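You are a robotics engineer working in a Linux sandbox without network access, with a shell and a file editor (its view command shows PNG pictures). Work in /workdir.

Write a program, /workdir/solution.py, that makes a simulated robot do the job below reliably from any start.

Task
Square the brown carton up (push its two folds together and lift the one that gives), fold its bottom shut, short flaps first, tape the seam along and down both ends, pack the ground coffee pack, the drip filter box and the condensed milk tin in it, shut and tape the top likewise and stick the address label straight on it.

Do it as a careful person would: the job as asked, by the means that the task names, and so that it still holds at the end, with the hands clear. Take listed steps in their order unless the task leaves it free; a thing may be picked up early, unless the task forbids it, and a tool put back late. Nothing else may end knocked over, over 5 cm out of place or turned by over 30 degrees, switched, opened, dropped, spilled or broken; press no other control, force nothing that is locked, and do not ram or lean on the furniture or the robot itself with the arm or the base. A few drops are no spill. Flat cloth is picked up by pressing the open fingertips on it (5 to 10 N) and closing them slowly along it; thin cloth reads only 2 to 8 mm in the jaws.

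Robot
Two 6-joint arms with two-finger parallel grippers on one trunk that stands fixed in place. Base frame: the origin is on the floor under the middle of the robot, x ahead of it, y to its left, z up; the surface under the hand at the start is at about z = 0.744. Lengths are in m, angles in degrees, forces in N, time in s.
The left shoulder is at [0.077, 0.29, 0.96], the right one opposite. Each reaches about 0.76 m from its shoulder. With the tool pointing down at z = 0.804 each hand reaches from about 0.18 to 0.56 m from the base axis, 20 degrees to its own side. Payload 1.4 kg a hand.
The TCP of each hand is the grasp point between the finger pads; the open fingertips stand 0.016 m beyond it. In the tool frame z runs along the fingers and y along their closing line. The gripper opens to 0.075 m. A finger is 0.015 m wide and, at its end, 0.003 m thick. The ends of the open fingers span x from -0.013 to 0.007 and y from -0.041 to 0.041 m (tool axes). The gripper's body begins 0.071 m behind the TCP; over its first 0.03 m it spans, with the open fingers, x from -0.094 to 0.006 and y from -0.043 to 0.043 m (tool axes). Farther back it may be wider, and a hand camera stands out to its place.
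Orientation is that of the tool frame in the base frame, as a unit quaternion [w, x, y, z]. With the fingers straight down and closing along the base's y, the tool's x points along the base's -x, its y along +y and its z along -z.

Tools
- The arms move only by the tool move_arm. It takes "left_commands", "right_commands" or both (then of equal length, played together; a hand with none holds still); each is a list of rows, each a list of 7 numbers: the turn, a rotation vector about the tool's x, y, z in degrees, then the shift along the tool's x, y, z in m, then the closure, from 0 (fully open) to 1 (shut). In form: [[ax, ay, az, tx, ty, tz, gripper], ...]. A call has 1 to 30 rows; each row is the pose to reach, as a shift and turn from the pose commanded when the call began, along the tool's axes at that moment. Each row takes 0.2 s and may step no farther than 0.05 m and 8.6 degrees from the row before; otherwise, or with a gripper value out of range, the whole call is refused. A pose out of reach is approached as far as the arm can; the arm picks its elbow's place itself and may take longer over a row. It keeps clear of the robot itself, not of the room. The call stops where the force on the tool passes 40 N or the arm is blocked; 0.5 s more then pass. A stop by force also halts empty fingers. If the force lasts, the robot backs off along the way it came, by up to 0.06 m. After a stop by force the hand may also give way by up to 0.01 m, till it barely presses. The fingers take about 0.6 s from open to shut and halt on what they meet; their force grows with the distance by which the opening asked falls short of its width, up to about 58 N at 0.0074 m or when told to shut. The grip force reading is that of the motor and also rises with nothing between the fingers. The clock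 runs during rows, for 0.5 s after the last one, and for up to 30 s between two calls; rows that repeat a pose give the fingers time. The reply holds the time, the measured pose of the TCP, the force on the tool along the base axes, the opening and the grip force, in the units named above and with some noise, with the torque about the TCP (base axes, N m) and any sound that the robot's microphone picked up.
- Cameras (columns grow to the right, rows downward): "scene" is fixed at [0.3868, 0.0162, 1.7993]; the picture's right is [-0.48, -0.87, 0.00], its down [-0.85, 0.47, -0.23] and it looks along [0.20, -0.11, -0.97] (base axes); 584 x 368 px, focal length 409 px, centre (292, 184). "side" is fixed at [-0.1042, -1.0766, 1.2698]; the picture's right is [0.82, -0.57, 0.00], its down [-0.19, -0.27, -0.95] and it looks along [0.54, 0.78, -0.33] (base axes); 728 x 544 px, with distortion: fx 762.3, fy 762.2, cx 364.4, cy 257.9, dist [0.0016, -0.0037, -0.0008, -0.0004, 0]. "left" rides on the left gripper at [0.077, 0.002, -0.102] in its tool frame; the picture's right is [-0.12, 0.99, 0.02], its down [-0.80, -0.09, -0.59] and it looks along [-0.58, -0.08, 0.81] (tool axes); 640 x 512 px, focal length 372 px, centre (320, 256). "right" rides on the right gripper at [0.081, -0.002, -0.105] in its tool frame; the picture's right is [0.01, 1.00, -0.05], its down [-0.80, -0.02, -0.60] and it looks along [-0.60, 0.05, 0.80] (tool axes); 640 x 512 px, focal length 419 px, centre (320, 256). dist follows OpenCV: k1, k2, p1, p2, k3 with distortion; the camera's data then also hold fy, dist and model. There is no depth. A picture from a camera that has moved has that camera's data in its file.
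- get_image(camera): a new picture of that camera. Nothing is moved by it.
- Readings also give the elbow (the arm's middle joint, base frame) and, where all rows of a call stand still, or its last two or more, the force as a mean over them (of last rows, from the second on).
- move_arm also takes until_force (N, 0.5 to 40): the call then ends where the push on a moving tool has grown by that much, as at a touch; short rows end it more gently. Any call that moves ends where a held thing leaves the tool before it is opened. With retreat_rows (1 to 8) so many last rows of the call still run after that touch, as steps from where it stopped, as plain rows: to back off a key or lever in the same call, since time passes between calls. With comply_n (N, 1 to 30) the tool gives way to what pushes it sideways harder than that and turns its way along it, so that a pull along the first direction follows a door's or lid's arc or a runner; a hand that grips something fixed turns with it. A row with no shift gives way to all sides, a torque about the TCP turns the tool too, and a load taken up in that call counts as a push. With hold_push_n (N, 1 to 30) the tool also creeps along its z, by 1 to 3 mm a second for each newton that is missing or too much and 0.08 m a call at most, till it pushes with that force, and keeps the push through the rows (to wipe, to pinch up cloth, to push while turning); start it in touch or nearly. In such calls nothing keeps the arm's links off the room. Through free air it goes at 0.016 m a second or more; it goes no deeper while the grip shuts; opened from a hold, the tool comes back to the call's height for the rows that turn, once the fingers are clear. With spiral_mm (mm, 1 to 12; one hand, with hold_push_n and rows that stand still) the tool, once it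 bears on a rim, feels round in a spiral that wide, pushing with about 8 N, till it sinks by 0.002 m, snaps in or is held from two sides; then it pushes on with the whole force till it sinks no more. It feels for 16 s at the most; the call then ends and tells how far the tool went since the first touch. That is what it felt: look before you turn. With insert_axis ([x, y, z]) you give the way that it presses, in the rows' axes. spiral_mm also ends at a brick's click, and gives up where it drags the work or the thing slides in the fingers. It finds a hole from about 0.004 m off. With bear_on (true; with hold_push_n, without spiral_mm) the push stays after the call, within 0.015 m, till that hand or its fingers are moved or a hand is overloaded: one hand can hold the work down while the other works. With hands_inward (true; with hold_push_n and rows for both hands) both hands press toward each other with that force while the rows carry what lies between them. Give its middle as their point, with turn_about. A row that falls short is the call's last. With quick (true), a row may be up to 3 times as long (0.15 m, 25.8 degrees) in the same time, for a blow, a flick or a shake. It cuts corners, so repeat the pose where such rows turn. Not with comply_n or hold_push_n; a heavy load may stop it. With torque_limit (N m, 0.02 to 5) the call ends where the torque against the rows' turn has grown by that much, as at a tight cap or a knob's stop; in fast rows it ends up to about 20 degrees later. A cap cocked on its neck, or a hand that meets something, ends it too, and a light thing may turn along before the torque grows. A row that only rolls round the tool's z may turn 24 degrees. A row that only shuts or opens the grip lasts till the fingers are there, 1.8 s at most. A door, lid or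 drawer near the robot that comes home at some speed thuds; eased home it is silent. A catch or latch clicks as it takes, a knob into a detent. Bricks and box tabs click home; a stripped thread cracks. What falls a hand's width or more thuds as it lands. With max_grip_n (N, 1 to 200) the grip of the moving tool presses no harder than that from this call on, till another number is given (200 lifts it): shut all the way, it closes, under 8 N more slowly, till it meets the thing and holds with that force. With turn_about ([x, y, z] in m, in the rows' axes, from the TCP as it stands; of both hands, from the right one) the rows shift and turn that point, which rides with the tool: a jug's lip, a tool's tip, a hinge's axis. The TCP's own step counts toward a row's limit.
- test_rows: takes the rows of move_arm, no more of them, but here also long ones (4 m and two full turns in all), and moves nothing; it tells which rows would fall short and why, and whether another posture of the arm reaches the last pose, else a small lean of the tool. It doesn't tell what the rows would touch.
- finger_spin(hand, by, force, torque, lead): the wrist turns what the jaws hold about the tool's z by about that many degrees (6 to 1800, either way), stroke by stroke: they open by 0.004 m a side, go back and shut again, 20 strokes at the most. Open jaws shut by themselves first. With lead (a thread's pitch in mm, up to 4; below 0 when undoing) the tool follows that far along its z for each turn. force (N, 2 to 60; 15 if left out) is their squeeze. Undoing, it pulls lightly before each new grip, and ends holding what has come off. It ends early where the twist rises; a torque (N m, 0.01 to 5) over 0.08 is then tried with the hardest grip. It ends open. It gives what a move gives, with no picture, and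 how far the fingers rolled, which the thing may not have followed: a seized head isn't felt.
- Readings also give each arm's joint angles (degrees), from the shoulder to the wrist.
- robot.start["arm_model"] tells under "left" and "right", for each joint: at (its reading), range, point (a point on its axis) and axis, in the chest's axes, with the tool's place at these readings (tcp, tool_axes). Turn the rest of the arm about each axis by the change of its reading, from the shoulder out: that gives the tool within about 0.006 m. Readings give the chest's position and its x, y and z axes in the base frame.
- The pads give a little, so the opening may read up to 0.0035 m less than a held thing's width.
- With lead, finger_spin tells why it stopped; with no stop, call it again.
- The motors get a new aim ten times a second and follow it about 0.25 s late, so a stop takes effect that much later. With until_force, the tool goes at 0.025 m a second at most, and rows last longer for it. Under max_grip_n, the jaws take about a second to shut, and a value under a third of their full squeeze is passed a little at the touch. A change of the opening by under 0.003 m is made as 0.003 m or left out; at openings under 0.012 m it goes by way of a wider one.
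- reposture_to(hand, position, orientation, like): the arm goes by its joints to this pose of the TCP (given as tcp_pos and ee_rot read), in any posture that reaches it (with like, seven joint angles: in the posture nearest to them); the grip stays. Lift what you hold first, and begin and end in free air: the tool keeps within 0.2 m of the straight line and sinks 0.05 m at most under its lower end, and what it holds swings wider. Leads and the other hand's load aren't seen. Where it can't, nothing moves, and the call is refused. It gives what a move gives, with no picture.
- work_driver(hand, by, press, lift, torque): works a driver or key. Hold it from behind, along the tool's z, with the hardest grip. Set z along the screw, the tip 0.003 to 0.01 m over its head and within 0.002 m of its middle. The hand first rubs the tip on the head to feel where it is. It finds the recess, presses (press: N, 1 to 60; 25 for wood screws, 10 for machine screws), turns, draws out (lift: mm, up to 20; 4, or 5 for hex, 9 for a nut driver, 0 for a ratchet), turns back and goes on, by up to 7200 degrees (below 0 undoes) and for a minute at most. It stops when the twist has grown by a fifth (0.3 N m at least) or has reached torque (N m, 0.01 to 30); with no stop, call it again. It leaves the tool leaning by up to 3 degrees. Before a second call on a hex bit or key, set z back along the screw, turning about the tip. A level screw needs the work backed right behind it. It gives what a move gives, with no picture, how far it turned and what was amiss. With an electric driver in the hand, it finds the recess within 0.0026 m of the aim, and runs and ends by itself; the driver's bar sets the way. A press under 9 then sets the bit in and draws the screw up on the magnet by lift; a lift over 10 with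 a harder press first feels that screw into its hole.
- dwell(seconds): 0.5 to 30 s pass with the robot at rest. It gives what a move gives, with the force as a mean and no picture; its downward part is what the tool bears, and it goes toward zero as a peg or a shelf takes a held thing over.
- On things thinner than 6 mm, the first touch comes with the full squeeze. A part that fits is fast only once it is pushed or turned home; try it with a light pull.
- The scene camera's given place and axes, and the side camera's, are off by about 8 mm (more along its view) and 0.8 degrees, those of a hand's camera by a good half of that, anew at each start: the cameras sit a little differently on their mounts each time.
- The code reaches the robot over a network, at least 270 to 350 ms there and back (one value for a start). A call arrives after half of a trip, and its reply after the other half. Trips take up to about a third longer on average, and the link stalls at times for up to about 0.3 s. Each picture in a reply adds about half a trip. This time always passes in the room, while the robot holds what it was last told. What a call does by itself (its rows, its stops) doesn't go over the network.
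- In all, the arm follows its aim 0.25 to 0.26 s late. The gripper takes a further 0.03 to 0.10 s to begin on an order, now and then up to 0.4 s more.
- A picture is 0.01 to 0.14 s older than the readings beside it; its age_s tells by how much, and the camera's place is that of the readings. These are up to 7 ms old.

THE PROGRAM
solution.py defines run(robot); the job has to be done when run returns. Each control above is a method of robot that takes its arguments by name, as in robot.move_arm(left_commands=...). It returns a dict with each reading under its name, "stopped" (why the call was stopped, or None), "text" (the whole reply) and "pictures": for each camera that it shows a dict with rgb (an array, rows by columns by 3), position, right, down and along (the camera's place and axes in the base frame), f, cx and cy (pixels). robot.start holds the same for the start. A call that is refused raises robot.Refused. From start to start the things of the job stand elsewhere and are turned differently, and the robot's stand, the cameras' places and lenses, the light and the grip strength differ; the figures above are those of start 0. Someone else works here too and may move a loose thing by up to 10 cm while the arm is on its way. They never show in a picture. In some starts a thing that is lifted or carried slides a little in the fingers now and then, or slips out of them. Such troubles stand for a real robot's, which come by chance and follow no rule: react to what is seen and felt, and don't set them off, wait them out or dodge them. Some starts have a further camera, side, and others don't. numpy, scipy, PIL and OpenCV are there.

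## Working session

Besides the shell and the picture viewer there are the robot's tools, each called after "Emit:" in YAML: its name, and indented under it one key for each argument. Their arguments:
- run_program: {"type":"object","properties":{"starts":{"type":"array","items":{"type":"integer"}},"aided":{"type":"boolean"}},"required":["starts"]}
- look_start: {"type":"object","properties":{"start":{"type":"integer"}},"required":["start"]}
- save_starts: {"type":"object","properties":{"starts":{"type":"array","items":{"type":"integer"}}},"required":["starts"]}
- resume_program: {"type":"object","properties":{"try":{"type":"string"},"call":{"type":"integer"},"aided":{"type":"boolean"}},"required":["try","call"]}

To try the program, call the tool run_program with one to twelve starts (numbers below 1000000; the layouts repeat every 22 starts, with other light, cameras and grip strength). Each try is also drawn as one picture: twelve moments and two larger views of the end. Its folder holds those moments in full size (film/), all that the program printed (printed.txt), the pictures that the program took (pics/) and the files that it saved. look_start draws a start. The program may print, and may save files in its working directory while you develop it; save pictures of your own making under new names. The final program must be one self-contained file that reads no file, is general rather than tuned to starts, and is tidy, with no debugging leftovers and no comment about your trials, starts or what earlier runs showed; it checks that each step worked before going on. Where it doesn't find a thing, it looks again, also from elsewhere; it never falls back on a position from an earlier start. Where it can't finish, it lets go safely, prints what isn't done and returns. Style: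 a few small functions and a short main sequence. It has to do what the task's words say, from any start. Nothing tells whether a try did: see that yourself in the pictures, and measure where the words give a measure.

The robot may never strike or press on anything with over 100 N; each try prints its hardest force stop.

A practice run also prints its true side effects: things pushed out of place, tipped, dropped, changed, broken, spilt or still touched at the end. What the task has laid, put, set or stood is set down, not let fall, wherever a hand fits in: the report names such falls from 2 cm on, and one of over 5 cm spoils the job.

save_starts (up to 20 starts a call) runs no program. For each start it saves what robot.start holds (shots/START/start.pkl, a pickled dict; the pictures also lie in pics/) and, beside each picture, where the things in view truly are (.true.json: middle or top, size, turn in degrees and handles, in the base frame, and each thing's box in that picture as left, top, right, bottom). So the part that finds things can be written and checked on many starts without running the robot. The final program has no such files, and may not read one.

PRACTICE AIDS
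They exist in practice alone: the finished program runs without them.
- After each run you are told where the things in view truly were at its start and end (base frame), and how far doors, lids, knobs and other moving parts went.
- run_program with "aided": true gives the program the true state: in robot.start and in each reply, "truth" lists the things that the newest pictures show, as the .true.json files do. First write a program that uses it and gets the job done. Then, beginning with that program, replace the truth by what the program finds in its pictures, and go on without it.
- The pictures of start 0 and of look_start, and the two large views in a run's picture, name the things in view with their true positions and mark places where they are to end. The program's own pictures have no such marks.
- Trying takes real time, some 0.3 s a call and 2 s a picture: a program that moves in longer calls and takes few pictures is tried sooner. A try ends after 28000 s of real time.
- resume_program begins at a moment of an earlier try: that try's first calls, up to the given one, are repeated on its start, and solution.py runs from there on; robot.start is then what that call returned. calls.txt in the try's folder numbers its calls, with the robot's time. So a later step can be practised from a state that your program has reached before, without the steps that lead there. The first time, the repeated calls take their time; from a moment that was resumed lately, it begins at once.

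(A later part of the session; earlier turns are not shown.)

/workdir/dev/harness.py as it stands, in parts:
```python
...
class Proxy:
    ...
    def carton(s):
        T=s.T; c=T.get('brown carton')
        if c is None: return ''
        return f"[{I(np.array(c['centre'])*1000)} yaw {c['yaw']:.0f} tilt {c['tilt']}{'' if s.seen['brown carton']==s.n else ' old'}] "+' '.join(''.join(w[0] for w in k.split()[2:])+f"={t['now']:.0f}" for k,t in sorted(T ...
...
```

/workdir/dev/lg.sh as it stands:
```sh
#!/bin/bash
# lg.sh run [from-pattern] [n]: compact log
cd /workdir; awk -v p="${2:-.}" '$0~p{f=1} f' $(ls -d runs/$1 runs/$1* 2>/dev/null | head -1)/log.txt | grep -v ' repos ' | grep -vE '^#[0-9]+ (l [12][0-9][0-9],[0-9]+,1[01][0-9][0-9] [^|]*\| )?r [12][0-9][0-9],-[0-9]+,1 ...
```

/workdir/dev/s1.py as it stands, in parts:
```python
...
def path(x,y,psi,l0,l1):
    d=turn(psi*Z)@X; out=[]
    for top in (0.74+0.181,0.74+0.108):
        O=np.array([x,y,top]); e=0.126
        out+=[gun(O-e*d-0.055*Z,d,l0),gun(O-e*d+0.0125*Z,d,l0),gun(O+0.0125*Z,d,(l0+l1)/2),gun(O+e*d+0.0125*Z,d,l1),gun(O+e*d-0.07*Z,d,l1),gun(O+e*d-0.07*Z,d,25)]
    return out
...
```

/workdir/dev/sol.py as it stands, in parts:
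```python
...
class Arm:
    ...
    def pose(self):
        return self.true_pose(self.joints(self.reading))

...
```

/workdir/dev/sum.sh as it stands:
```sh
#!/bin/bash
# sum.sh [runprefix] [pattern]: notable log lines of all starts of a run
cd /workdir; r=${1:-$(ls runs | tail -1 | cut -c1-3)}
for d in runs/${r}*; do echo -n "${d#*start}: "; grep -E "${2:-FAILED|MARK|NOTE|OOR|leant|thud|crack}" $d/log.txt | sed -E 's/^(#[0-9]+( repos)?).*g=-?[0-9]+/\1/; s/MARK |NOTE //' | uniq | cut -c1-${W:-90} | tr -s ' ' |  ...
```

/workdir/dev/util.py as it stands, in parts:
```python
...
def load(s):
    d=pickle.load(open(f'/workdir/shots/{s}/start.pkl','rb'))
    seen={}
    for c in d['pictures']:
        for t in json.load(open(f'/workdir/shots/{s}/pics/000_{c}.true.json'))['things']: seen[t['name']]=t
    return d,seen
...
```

```bash
cd /workdir; W=40 dev/sum.sh 073 'span'; for s in 46 50; do W=130 dev/lg.sh 077_start$s 'MARK room' 200 | grep -vE 'SEEN|CLOSE' | head -17; echo; done;  W=130 dev/lg.sh 073_start29 'MARK room' 200 | grep -vE 'SEEN|CLOSE' | head -8
```

```text
0:  span 0.352;
11:  span 0.348;
12:  span 0.367; span 0.349;
13: 
24:  span 0.374; span 0.355;
29:  span 0.366; span 0.351;
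3: 
31:  span 0.367; span 0.352;
32:  span 0.35;
5:  span 0.368; span 0.352;
MARK room 129
#138 l 462,-45,781 d=-1,2,0/1 F=-6,4,0 g=0 | r 353,-447,783 d=-2,2,2/1 F=0,0,0 g=0
#141 l 461,-45,745 d=1,-13,19/4 F=-1,4,17 g=0 | r 356,-449,749 d=0,3,4/1 F=4,-4,13 g=0
#142 r 366,-423,753 d=2,-8,-3/2 F=2,-6,-1 g=0
#143 l 458,-51,746 d=13,18,8/3 F=4,17,18 g=0 | r 367,-415,752 d=-2,-53,-25/16 F=-5,-26,6 g=0
   q [448,-170,737 yaw -105 tilt 0] lw=2
#145 l 460,-44,745 d=6,-1,17/2 F=1,7,18 g=0 | r 375,-407,839 d=1,-36,-13/10 F=-3,-14,2 g=0
  NOTE span 0.371
#146 l 461,-43,745 d=0,-17,22/6 F=-1,2,18 g=0 | r 365,-432,750 d=3,0,1/1 F=1,2,1 g=0
#147 l 459,-25,841 d=0,0,-3/0 F=-1,0,-2 g=0 | r 366,-435,867 d=4,-3,-3/1 F=1,0,-2 g=0
#156 l 463,-38,782 d=-1,0,1/0 F=-6,4,0 g=0 | r 363,-441,781 d=-2,0,1/1 F=-1,1,1 g=0
#159 l 461,-35,745 d=2,-13,18/5 F=-2,2,16 g=0 | r 365,-443,749 d=0,2,4/1 F=3,-2,11 g=0
#160 r 373,-414,755 d=0,-6,-3/1 F=2,-6,0 g=0
#161 l 458,-42,746 d=13,17,8/3 F=3,19,18 g=0 | r 375,-407,755 d=-2,-53,-24/16 F=-5,-26,7 g=0
   q [450,-160,737 yaw -104 tilt 0] lw=2
#163 l 460,-36,745 d=6,-3,17/3 F=6,4,19 g=0 | r 383,-399,840 d=1,-36,-12/11 F=-2,-14,2 g=0
  NOTE span 0.37

MARK room 110
#119 l 482,-25,786 d=-2,1,2/0 F=-1,0,1 g=0 | r 358,-422,786 d=-2,1,2/1 F=0,0,2 g=0
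#122 l 480,-22,747 d=2,-11,17/4 F=-2,4,14 g=0 | r 361,-425,754 d=2,2,5/1 F=0,0,11 g=0
#123 r 370,-396,759 d=0,-5,-2/2 F=-1,-6,0 g=0
#124 l 477,-28,747 d=18,18,9/4 F=5,17,17 g=0 | r 369,-389,758 d=-6,-49,-24/16 F=-6,-26,5 g=0
   q [458,-134,744 yaw -107 tilt 0] lw=2
#126 l 479,-22,746 d=7,-2,16/2 F=2,8,19 g=0 | r 378,-381,844 d=-3,-34,-12/10 F=-3,-15,2 g=0
  NOTE span 0.373
#127 l 480,-20,746 d=1,-16,21/6 F=0,1,18 g=0 | r 370,-404,755 d=2,2,2/1 F=-2,4,1 g=0
#128 l 483,-5,845 d=6,-2,1/1 F=-5,1,1 g=0 | r 370,-409,870 d=3,-3,-2/1 F=0,0,-2 g=0
#137 l 485,-13,784 d=-1,1,0/0 F=-7,3,0 g=0 | r 363,-410,785 d=-3,2,1/1 F=0,0,1 g=0
#140 l 484,-11,746 d=3,-12,16/4 F=-1,3,15 g=0 | r 365,-412,753 d=1,3,5/1 F=1,-2,11 g=0
#141 r 374,-385,760 d=-1,-6,-2/2 F=1,-7,0 g=0
#142 l 481,-18,748 d=16,18,9/4 F=10,14,18 g=0 | r 373,-378,761 d=-7,-49,-23/15 F=-4,-27,6 g=0
   q [460,-123,744 yaw -107 tilt 0] lw=2
#144 l 483,-12,747 d=7,-1,17/2 F=5,4,18 g=0 | r 381,-370,844 d=-4,-34,-12/10 F=-3,-14,1 g=0
  NOTE span 0.373

MARK room 113
#122 l 444,-49,796 d=-6,1,2/1 F=-1,0,1 g=0 | r 393,-461,793 d=-4,1,0/1 F=0,1,1 g=0
#125 l 447,-48,757 d=1,-13,18/5 F=-3,1,15 g=0 | r 396,-463,762 d=-1,4,5/1 F=-1,0,10 g=0
#126 r 402,-432,767 d=1,-3,-2/1 F=3,-6,-1 g=0
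#127 l 443,-55,759 d=4,17,6/3 F=8,13,17 g=0 | r 400,-423,766 d=1,-52,-25/16 F=0,-28,5 g=0
   q [443,-164,748 yaw -98 tilt 0] lw=2
#129 l 445,-51,757 d=2,-4,16/3 F=4,4,20 g=0 | r 412,-415,852 d=6,-38,-13/11 F=1,-17,2 g=0
  NOTE span 0.366
```

```bash
cd /workdir
cd dev; cat > sq.py <<'E'
from p2 import *
R=[]
for run in sorted(glob.glob('/workdir/runs/'+sys.argv[1])):
    ns=[]
    if not os.path.exists(run+'/st'): continue
    for l in open(run+'/log.txt'):
        if l[0]=='#' and 'repos' not in l: ns.append(int(l[1:].split()[0]))
        if 'NOTE span' in l:
            C=[pickle.loads(pickle.load(open(f'{run}/st/state_{n}.pkl','rb'))['cell']) for n in ns[-4:]]
            z=[c.right.pose(POINT)[2]*1000 for c in C]; F=C[0].carton.R
            lean=lambda a:np.degrees(np.arcsin([(a.pose.R[:,2]@F)[0],a.pose.R[2,0]]))
            R.append((z[1]-z[0],f"{run[-2:]} {'OK ' if float(l.split()[-1])<.3655 else 'no '} h={z[1]-z[0]:.1f} L{I(lean(C[2].left))} R{I(lean(C[1].right))} F{np.linalg.norm(C[2].right.force):.0f}"))
R=[r for _,r in sorted(R)]
for i in range(0,len(R),3): print(' | '.join(R[i:i+3]))
E
python3 sq.py '07[237]*'
```

```text
46 no  h=1.9 L28,1 R-25,-1 F28 | 50 no  h=2.7 L27,-1 R-25,0 F27 | 58 no  h=2.9 L28,1 R-26,0 F28
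50 no  h=3.1 L23,-1 R-25,0 F28 | 58 no  h=3.4 L27,1 R-24,-1 F27 | 58 no  h=3.7 L24,-1 R-26,-1 F26
46 no  h=3.9 L27,1 R-25,-1 F27 | 58 no  h=4.0 L27,1 R-26,-1 F25 | 46 no  h=4.2 L27,1 R-26,0 F27
51 no  h=4.2 L27,1 R-26,0 F23 | 50 no  h=4.4 L27,-1 R-25,0 F26 | 63 no  h=4.4 L28,1 R-25,0 F24
46 no  h=4.5 L27,1 R-25,-1 F27 | t8 no  h=4.5 L27,1 R-26,-1 F27 | t3 no  h=4.6 L26,1 R-26,0 F29
46 no  h=4.6 L27,1 R-26,0 F22 | t1 no  h=4.7 L26,1 R-26,0 F26 | t5 no  h=4.7 L27,1 R-26,-1 F25
59 no  h=4.7 L27,1 R-25,-1 F26 | 31 no  h=4.8 L27,1 R-26,0 F25 | t0 OK  h=5.1 L27,0 R-27,0 F24
50 no  h=5.1 L27,-2 R-25,0 F27 | 29 no  h=5.4 L27,1 R-26,0 F28 | 12 no  h=5.6 L27,0 R-26,0 F23
61 no  h=5.8 L27,0 R-26,0 F28 | 62 no  h=5.8 L27,1 R-26,0 F25 | 24 no  h=5.8 L25,10 R-27,0 F18
46 no  h=6.1 L27,1 R-25,0 F27 | 58 no  h=6.1 L27,1 R-25,-1 F27 | t4 OK  h=6.1 L27,0 R-26,0 F26
60 OK  h=6.1 L28,-2 R-27,0 F25 | 50 no  h=6.2 L26,0 R-25,0 F26 | t1 OK  h=6.2 L27,1 R-26,0 F24
11 OK  h=6.2 L29,8 R-27,0 F21 | 32 OK  h=6.3 L29,8 R-26,0 F20 | t0 OK  h=6.3 L26,0 R-26,0 F25
t5 OK  h=6.4 L26,0 R-26,0 F23 | 58 no  h=6.4 L28,1 R-26,0 F26 | 46 no  h=6.5 L27,1 R-25,-1 F24
24 OK  h=6.8 L26,2 R-26,0 F28 | 50 no  h=6.8 L27,-2 R-25,0 F28 | t8 OK  h=6.9 L27,1 R-26,-1 F26
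29 OK  h=6.9 L27,1 R-26,0 F25 | 59 OK  h=7.0 L28,1 R-26,0 F26 | t5 OK  h=7.1 L26,0 R-26,0 F27
t3 OK  h=7.1 L26,1 R-26,0 F22 | 63 OK  h=7.2 L27,1 R-26,0 F23 | 51 OK  h=7.3 L27,1 R-26,0 F27
61 OK  h=7.5 L28,1 R-26,0 F27 | 62 OK  h=7.6 L27,1 R-26,0 F26 | 12 OK  h=7.6 L27,0 R-26,1 F22
31 OK  h=8.0 L26,1 R-26,0 F26
```

```bash
cd /workdir && wc -l src/*.py && cat src/i_erect.py src/n_main.py
```

```text
  110 src/a_geometry.py
  242 src/b_arm.py
  100 src/c_pictures.py
  150 src/d_calibrate.py
   48 src/e_things.py
  139 src/f_cell.py
  225 src/g_seeing.py
  202 src/h_handling.py
  226 src/i_erect.py
  146 src/j_fold.py
   90 src/k_tape.py
   51 src/l_pack.py
   66 src/m_label.py
   80 src/n_main.py
    5 src/z_dev.py
 1880 total
# ---------------------------------------------------------------- erecting and turning the carton
# The erected carton's frame lies in the middle of the opening that is worked on: x to the right along the seam.

POINT = np.array([-0.003, 0, TIP])
LYING = Pose((0, -0.0505, 0.077), turn(90 * X))  # the carton on a long wall, mouth to the robot
# Where both arms reach best for each step: x, y and yaw.
STATIONS = {"fold bottom": (0.44, -0.19, -72), "tape bottom": (0.43, -0.21, -49), "tip": (0.44, -0.15, -88),
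            "pack": (0.41, -0.27, -62), "fold top": (0.45, -0.27, -72), "tape top": (0.43, -0.25, -52)}
SQUEEZE = 10  # N, between the hands
SQUARING_HANDS = Thing(Pose((0.075, 0.02, 0.04)), (0.56, 0.12, 0.08))
FOOTPRINT = Thing(Pose(0.09 * Z), (0.224, 0.154, 0.18))


def plan_stations(cell):
    """The carton's foot for each step, drawn back a little where the feeder or the leaflet stands near."""
    for name, (x, y, yaw) in STATIONS.items():
        for back in np.arange(0, 0.041, 0.005):
            cell.stations[name] = level(x, y, cell.table, yaw) - back * cell.edge.R[:, 0]
            foot = FOOTPRINT.at(cell.stations[name]).foot()
            if clearance(foot, [cell.things["feeder"], *cell.fixtures]) > (0.055 if name == "tip" else 0.025):
                break
    return [FOOTPRINT.at(cell.stations[name]) for name in STATIONS] + [FOOTPRINT.at(cell.stations["tip"] + 0.04 * X)]


def prop(flat):
    """The left fingertips on the table against the fold that stays down."""
    return flat @ placing(POINT, np.array([-0.123, 0, 0.002]), axes(0.5 * X - Z, -Y))


def lever(flat, angle, out=0.0):
    """The right fingertips on the fold that lifts, with its wall raised by an angle."""
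    return flat @ placing(POINT, [0.114 + out, 0, 0.0037] + turn(-angle * Y) @ X * 0.15, axes(-0.5 * X - Z, -Y))


def raising(cell, lying, goal, depth):
    """The left hand's poses as it comes to the lying carton's upper flap and stands it up, and their reach."""
    def way(slant, along):
        for share, out, dip in [(0, 0.101, 35)] + [(share, 0.051, 18 * (1 - share)) for share in np.linspace(0, 1, 11)]:
            box = lying.toward(goal, share)
            box += (cell.table - box(box_corners((0,), (-0.077, 0.077), (-depth, FLAP)))[:, 2].min() + min(share, 0.2) / 10) * Z
            yield box @ HINGE["back"] @ Pose((along, 0, out), turn(dip * X) @ axes((-slant, 0, -1), X))

    return best_of([list(way(*hold)) for hold in ((0.78, 0.01), (1.15, 0.02), (1.5, 0.03), (0.5, 0.01))],
                   lambda poses: reach_merit(cell, cell.left, poses[0], *poses[1::2]))


def squaring_zones(cell, flat):
    """What the flat carton sweeps on its way to this pose, as it is squared there and as it is stood up."""
    lying, upright = Thing(Pose((-0.02, 0, 0.07)), (0.3, 0.254, 0.14)), cell.stations["fold bottom"]
    return ([Thing(cell.carton.toward(flat, share) @ FLAT.pose, 1.8 * FLAT.half) for share in (0.33, 0.67)]
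            + [FLAT.at(flat), SQUARING_HANDS.at(flat), lying.at(flat), FOOTPRINT.at(flat.toward(upright, 0.5))])


def plan_squaring(cell):
    """A pose for the flat carton that both hands reach and that has few things in its way."""
    feet, upright = {name: thing.foot() for name, thing in cell.things.items()}, cell.stations["fold bottom"] + LONG * Z
    outline = FLAT.foot()

    def handy(flat):
        return 1 - 5 * np.linalg.norm(flat.p[:2] - [0.41, -0.1]) - abs(heading(flat.R[:, 0]) + 88) / 80

    def room(flat):
        return min(handy(flat), cell.inboard(flat([[-0.14, 0, 0], [-0.11, -0.05, 0], [0.29, 0, 0]])).min() / 0.03,
                   clearance(flat(outline), cell.fixtures) / 0.015)

    def unhindered(flat):
        zones = squaring_zones(cell, flat)
        in_the_way = sum(clearance(feet[name], zones) < 0.008 for name in GOODS)
        return min(handy(flat) / (1 + in_the_way), *(clearance(feet[name], zones) / 0.02 for name in ("feeder", "gun")))

    return best_of(places((0.33, 0.5, 0.02), (-0.24, 0.03, 0.02), cell.table, (-120, -60, 8)), room,
                   lambda flat: reach_merit(cell, cell.left, prop(flat)),
                   lambda flat: reach_merit(cell, cell.right, lever(flat, 0, 0.02), lever(flat, 90, -0.02), lever(flat, 135, -0.03)),
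                   unhindered, lambda flat: raising(cell, flat @ Pose(-0.04 * X) @ LYING, upright, LONG)[1])


def drag_flat(cell, goal):
    """Slides the flat carton under the fingertips of both hands; tells whether it lies at the goal."""
    locate_carton(cell, flat_shape)
    start, spots = cell.carton, {cell.left: np.array([-0.08, 0.025, 0.011]), cell.right: np.array([0.18, 0, 0.014])}
    metres, degrees = start.distance(goal)
    if metres < 0.016 and degrees < 5:
        return True

    def touch(arm, flat, lift=0.0, press=0, pull=0):
        point, way = flat(spots[arm] + lift * Z), goal(spots[arm]) - start(spots[arm])
        off = point - arm.shoulder
        lean, spin = (np.interp(np.hypot(*off[:2]), (0.17, 0.3, 0.49), by) for by in ((-5, -5, 24), (-70, 0, 0)))
        leant = arm.eased(Pose(point, turn(heading(off) * Z) @ turn((18 * arm.sign, -lean, 0)) @ DOWN @ turn(spin * Z)))
        return arm.pressing(placing(POINT, point, leant.R), pull * way / max(np.linalg.norm(way), 0.03) - press * Z)

    fly({arm: [touch(arm, start, 0.14), SHUT, touch(arm, start, 0.03)] for arm in cell.arms})
    expect_unmoved(cell, flat_shape)
    move({arm: [touch(arm, start), touch(arm, start, 0, 8)] for arm in cell.arms}, speed=0.04)
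    move({arm: [touch(arm, start.toward(goal, share), 0, 8, 4) for share in np.linspace(0, 1, 6)] for arm in cell.arms},
         speed=0.06, spin=20)
    cell.carton = start.toward(goal, 0.85)
    move({arm: [touch(arm, goal, 0.02), touch(arm, goal, 0.15)] for arm in cell.arms})
    return False


def square_up(cell, heights):
    """Pushes the folds together and lifts the one that gives; tells whether the carton lies open."""
    (left, right), flat = cell.arms, cell.carton
    if find_carton(cell, carton_shape(LONG), flat @ Pose(-0.025 * X) @ LYING):
        return True
    locate_carton(cell, flat_shape)
    flat, along = cell.carton, cell.carton.R[:, 0]
    stop, beside = prop(flat), lever(flat, 0, 0.014) - 0.002 * Z
    fly({left: [left.eased(stop + 0.13 * Z), SHUT, stop + 0.03 * Z], right: [right.eased(beside + 0.13 * Z), SHUT, beside + 0.03 * Z]})
    expect_unmoved(cell, flat_shape)
    move({left: [stop, left.pressing(stop, -12 * Z)], right: [beside, right.pressing(beside, -5 * Z)]}, speed=0.03)
    stop, push = left.pose, lever(flat, 0, -0.02)
    push.p[2] = right.pose.p[2] + next(heights)
    right.go(push + 0.034 * along + 0.002 * Z, push + 0.03 * along, push, speed=0.02)
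    move({left: [left.pressing(stop, 12 * along - 10 * Z)], right: [right.pressing(push, -20 * along)]}, speed=0.03)
    SNAP('q')
    if span(cell) > 0.345:
        raise_walls(cell, flat + ((right.pose(POINT) - flat.p) @ along - 0.258) * along, stop)
    else:
        move({left: [stop], right: [push + 0.03 * along + 0.01 * Z]}, speed=0.06)
    move({arm: [arm.eased(arm.aim + 0.12 * Z)] for arm in cell.arms if arm.aim.p[2] < 1})
    return False


def span(cell):
    return np.linalg.norm(cell.right.pose(POINT) - cell.left.pose(POINT))


def raise_walls(cell, flat, stop):
    """Lifts the fold and, if the carton opens, bends the walls so far that they spring back to square."""
    left, right = cell.arms

    def arc(*steps):
        move({left: [left.pressing(stop, force / 2 * flat.R[:, 0] - 10 * Z) for _, force in steps],
              right: [right.pressing(lever(flat, angle), force * unit(flat(-0.11 * X) - lever(flat, angle)(POINT)))
                      for angle, force in steps]}, speed=0.05)

    arc((12, 24), (25, 18), (40, 7))
    NOTE("span", span(cell))
    if span(cell) > 0.365:
        arc((20, 7), (0, 7), (0, -4))
        return
    arc((55, 2), (70, 0), (85, 0))
    right.go(right.pressing(lever(flat, 88), -6 * Z), speed=0.03)
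    left.go(stop, stop + 0.03 * Z - 0.005 * flat.R[:, 0], left.eased(stop + 0.2 * Z - 0.07 * flat.R[:, 0]))
    cell.park(left)
    right.go(*[right.pressing(lever(flat, angle), -4 * Z) for angle in (95, 105, 115, 125, 135, *[143] * 8)], speed=0.05)
    SNAP('r')
    right.go(*[right.pressing(lever(flat, angle), -Z) for angle in (135, 125, 115, 105, 95, 90)],
             lever(flat, 90) + 0.04 * Z, speed=0.05)


def pinch(arm, pose, force):
    """Goes to a pose and shuts the fingers on a flap; if they miss it, they come out the way they went in."""
    start, closure = arm.aim, arm.grip
    arm.go(pose, speed=0.08)
    arm.jaws(SHUT, max_grip_n=force)
    if not 0.0008 < arm.gap < 0.012:
        arm.jaws(closure)
        arm.go(start, speed=0.1)
        raise Stopped("the fingers missed the flap")


def stand_up(cell, station, depth):
    """Stands the lying carton up at a station, mouth upward; tells whether it stands."""
    left, goal, shape = cell.left, cell.stations[station] + depth * Z, carton_shape(depth)
    locate_carton(cell, shape, cell.carton, goal)
    if cell.carton.R[2, 2] > 0.9:
        return True
    (before, first, *way), merit = raising(cell, cell.carton, goal, depth)
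    NOTE("raising", merit)
    if merit < -0.5:
        shove(cell, cell.stations["tip"] @ Pose(-0.03 * Y), 0.05, shape)
        return False
    left.fly(before + 0.06 * Z, OPEN, before)
    expect_unmoved(cell, shape)
    pinch(left, first, 40)
    left.go(*way, speed=0.1, spin=25)
    left.go(way[-1] - 0.02 * Z, speed=0.04)
    left.jaws(0.3)
    left.go(left.eased(left.aim @ Pose(-0.08 * Z)))
    return False


def clasp(cell, foot, *steps):
    """Both hands' poses at the carton's end walls for steps of (y, z, distance off the wall, force)."""
    return {arm: [arm.pressing(placing(POINT, foot((arm.sign * (0.1158 + off), y, z)), axes((0.2, 0.6 * arm.sign, -1), -X)),
                               -force * arm.sign * foot.R[:, 0]) for y, z, off, force in steps] for arm in cell.arms}


def slide(cell, goal, y, z, shape):
    """Takes the carton between the fingertips and slides its foot to a goal."""
    foot = level(*cell.carton.p[:2], cell.table, heading(cell.carton.R[:, 0]))
    coming = clasp(cell, foot, (y, z + 0.09, 0.05, 0), (y, z, 0.03, 0))
    expect(all(arm.margin(beside) > -15 for arm, (_, beside) in coming.items()), "the carton is out of reach")
    fly({arm: [arm.eased(above), SHUT, beside] for arm, (above, beside) in coming.items()})
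    expect_unmoved(cell, shape)
    move(clasp(cell, foot, (y, z, 0, 0), (y, z, 0, SQUEEZE)), speed=0.05)
    ways = [clasp(cell, foot.toward(goal, share), (y, z, 0, SQUEEZE)) for share in np.linspace(0, 1, 6)]
    move({arm: [way[arm][0] for way in ways] for arm in cell.arms}, speed=0.06)
    cell.carton = goal @ foot.inverse() @ cell.carton


def shove(cell, goal, y, shape):
    """Slides the carton, clasped at its own y, to a goal and lets go of it."""
    slide(cell, goal, y, 0.075, shape)
    move(clasp(cell, goal, (y, 0.075, 0, SQUEEZE), (y, 0.075, 0, 0), (y, 0.08, 0.03, 0), (y, 0.19, 0.05, 0)), speed=0.09)


def tip_over(cell):
    """Lays the carton, which stands on its open flaps, down with its mouth to the robot; tells whether it lies."""
    foot, shape = cell.stations["tip"], carton_shape(SHORT)
    inverted = level(*cell.carton.p[:2], cell.table + FLAP, heading(cell.carton.R[:, 0])) @ Pose(R=turn(180 * X))
    locate_carton(cell, shape, inverted, foot @ Pose(0.024 * Y) @ LYING)
    if cell.carton.R[2, 2] > -0.9:
        return True
    slide(cell, foot, -0.045, 0.127, shape)
    SNAP('t')
    swing = (-0.03, 0.17), (-0.025, 0.186), (-0.02, 0.172), (0.015, 0.152), (0.04, 0.132), (0.055, 0.114)
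    move(clasp(cell, foot, *[(y, z, 0, SQUEEZE) for y, z in swing]), speed=0.04)
    SNAP('u')
    move(clasp(cell, foot, (0.055, 0.114, 0, 0), (0.055, 0.12, 0.03, 0), (0, 0.22, 0.05, 0)), speed=0.09)
    return False


# ---------------------------------------------------------------- the job

def clear_away(cell, name, zones):
    """Moves one of the goods out of the zones; tells whether it needs no moving, or cannot be moved."""
    thing = find_goods(cell, name)
    foot = thing.pose.inverse()(thing.foot())
    return clearance(thing.foot(), zones) > 0.008 or not shift_goods(cell, name, lambda place: min(
        clearance(place(foot), zones) / 0.03 - 0.3, 1.3 - 2 * np.linalg.norm(place.p[:2] - [0.4, 0.1])))


def look_around(cell):
    calibrate(cell)
    MARK('cal')
    map_table(cell)
    find_label(cell)
    for name in GOODS:
        find_goods(cell, name)
    cell.stations["gun home"] = find_gun(cell)
    return True


def make_room(cell):
    """Clears the middle of the table and slides the flat carton there."""
    zones = plan_stations(cell)
    squaring = [zone.at(level(0.43, -0.13, cell.table, -95)) for zone in (FLAT, SQUARING_HANDS)]
    cell.stations["gun rest"], _ = plan_gun_rest(cell, cell.stations["gun home"], [*zones, *squaring, cell.things["carton"]])
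    insist(bring_gun, cell, "gun rest")
    flat, _ = plan_squaring(cell)
    zones += squaring_zones(cell, flat)
    for name in GOODS:
        if clearance(cell.things[name].foot(), zones) < 0.008:
            insist(clear_away, cell, name, zones)
    MARK('cleared')
    return insist(drag_flat, cell, flat)


def make_way(cell):
    """Slides the parcel off the gun's own place; tells whether that is free."""
    shape, home = carton_shape(SHORT, 90, 90), GUN.at(cell.stations["gun home"])
    locate_carton(cell, shape)
    if clearance(cell.things["carton"].foot(), [home]) > 0.03:
        return True
    goal, _ = best_of(places((0.34, 0.48, 0.02), (-0.22, 0, 0.02), cell.table, (-100, -60, 10)),
                      lambda foot: min(clearance(FOOTPRINT.at(foot).foot(), [home, *cell.obstacles("carton")]) / 0.07,
                                       cell.inboard(foot.p) / 0.09, 1.2 - np.linalg.norm((foot.p - cell.carton.p)[:2])),
                      lambda foot: min(reach_merit(cell, arm, *poses) + 0.5 for arm, poses in clasp(cell, foot, (0, 0.08, 0.03, 0)).items()))
    shove(cell, goal, 0, shape)
    return False


def job():
    """The steps in their order: what each does, its function and its arguments."""
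    return [("finding the things", look_around),
            ("making room", make_room),
            ("squaring the carton up", square_up, cycle((0.007, 0.009, 0.005))),
            ("standing it on its top", stand_up, "fold bottom", LONG),
            ("shutting and taping its bottom", shut_and_tape, "bottom", LONG),
            ("laying it down", tip_over),
            ("standing it on its bottom", stand_up, "pack", SHORT),
            *[(f"packing the {name}", pack, name) for name in GOODS],
            ("shutting and taping its top", shut_and_tape, "top", SHORT),
            ("sticking the label on", stick_label),
            ("freeing the tape gun's place", make_way),
            ("putting the tape gun back", bring_gun, "gun home")]


def run(robot):
    cell, steps = Cell(robot), job()
    try:
        while steps:
            _, step, *args = steps[0]
            insist(step, cell, *args)
            del steps[0]
    except (Failed, robot.Refused) as trouble:
        print(f"Not done: {', '.join(step[0] for step in steps)} ({trouble}).")
        retreat(cell)
    with suppress(Stopped):
        cell.park()
```

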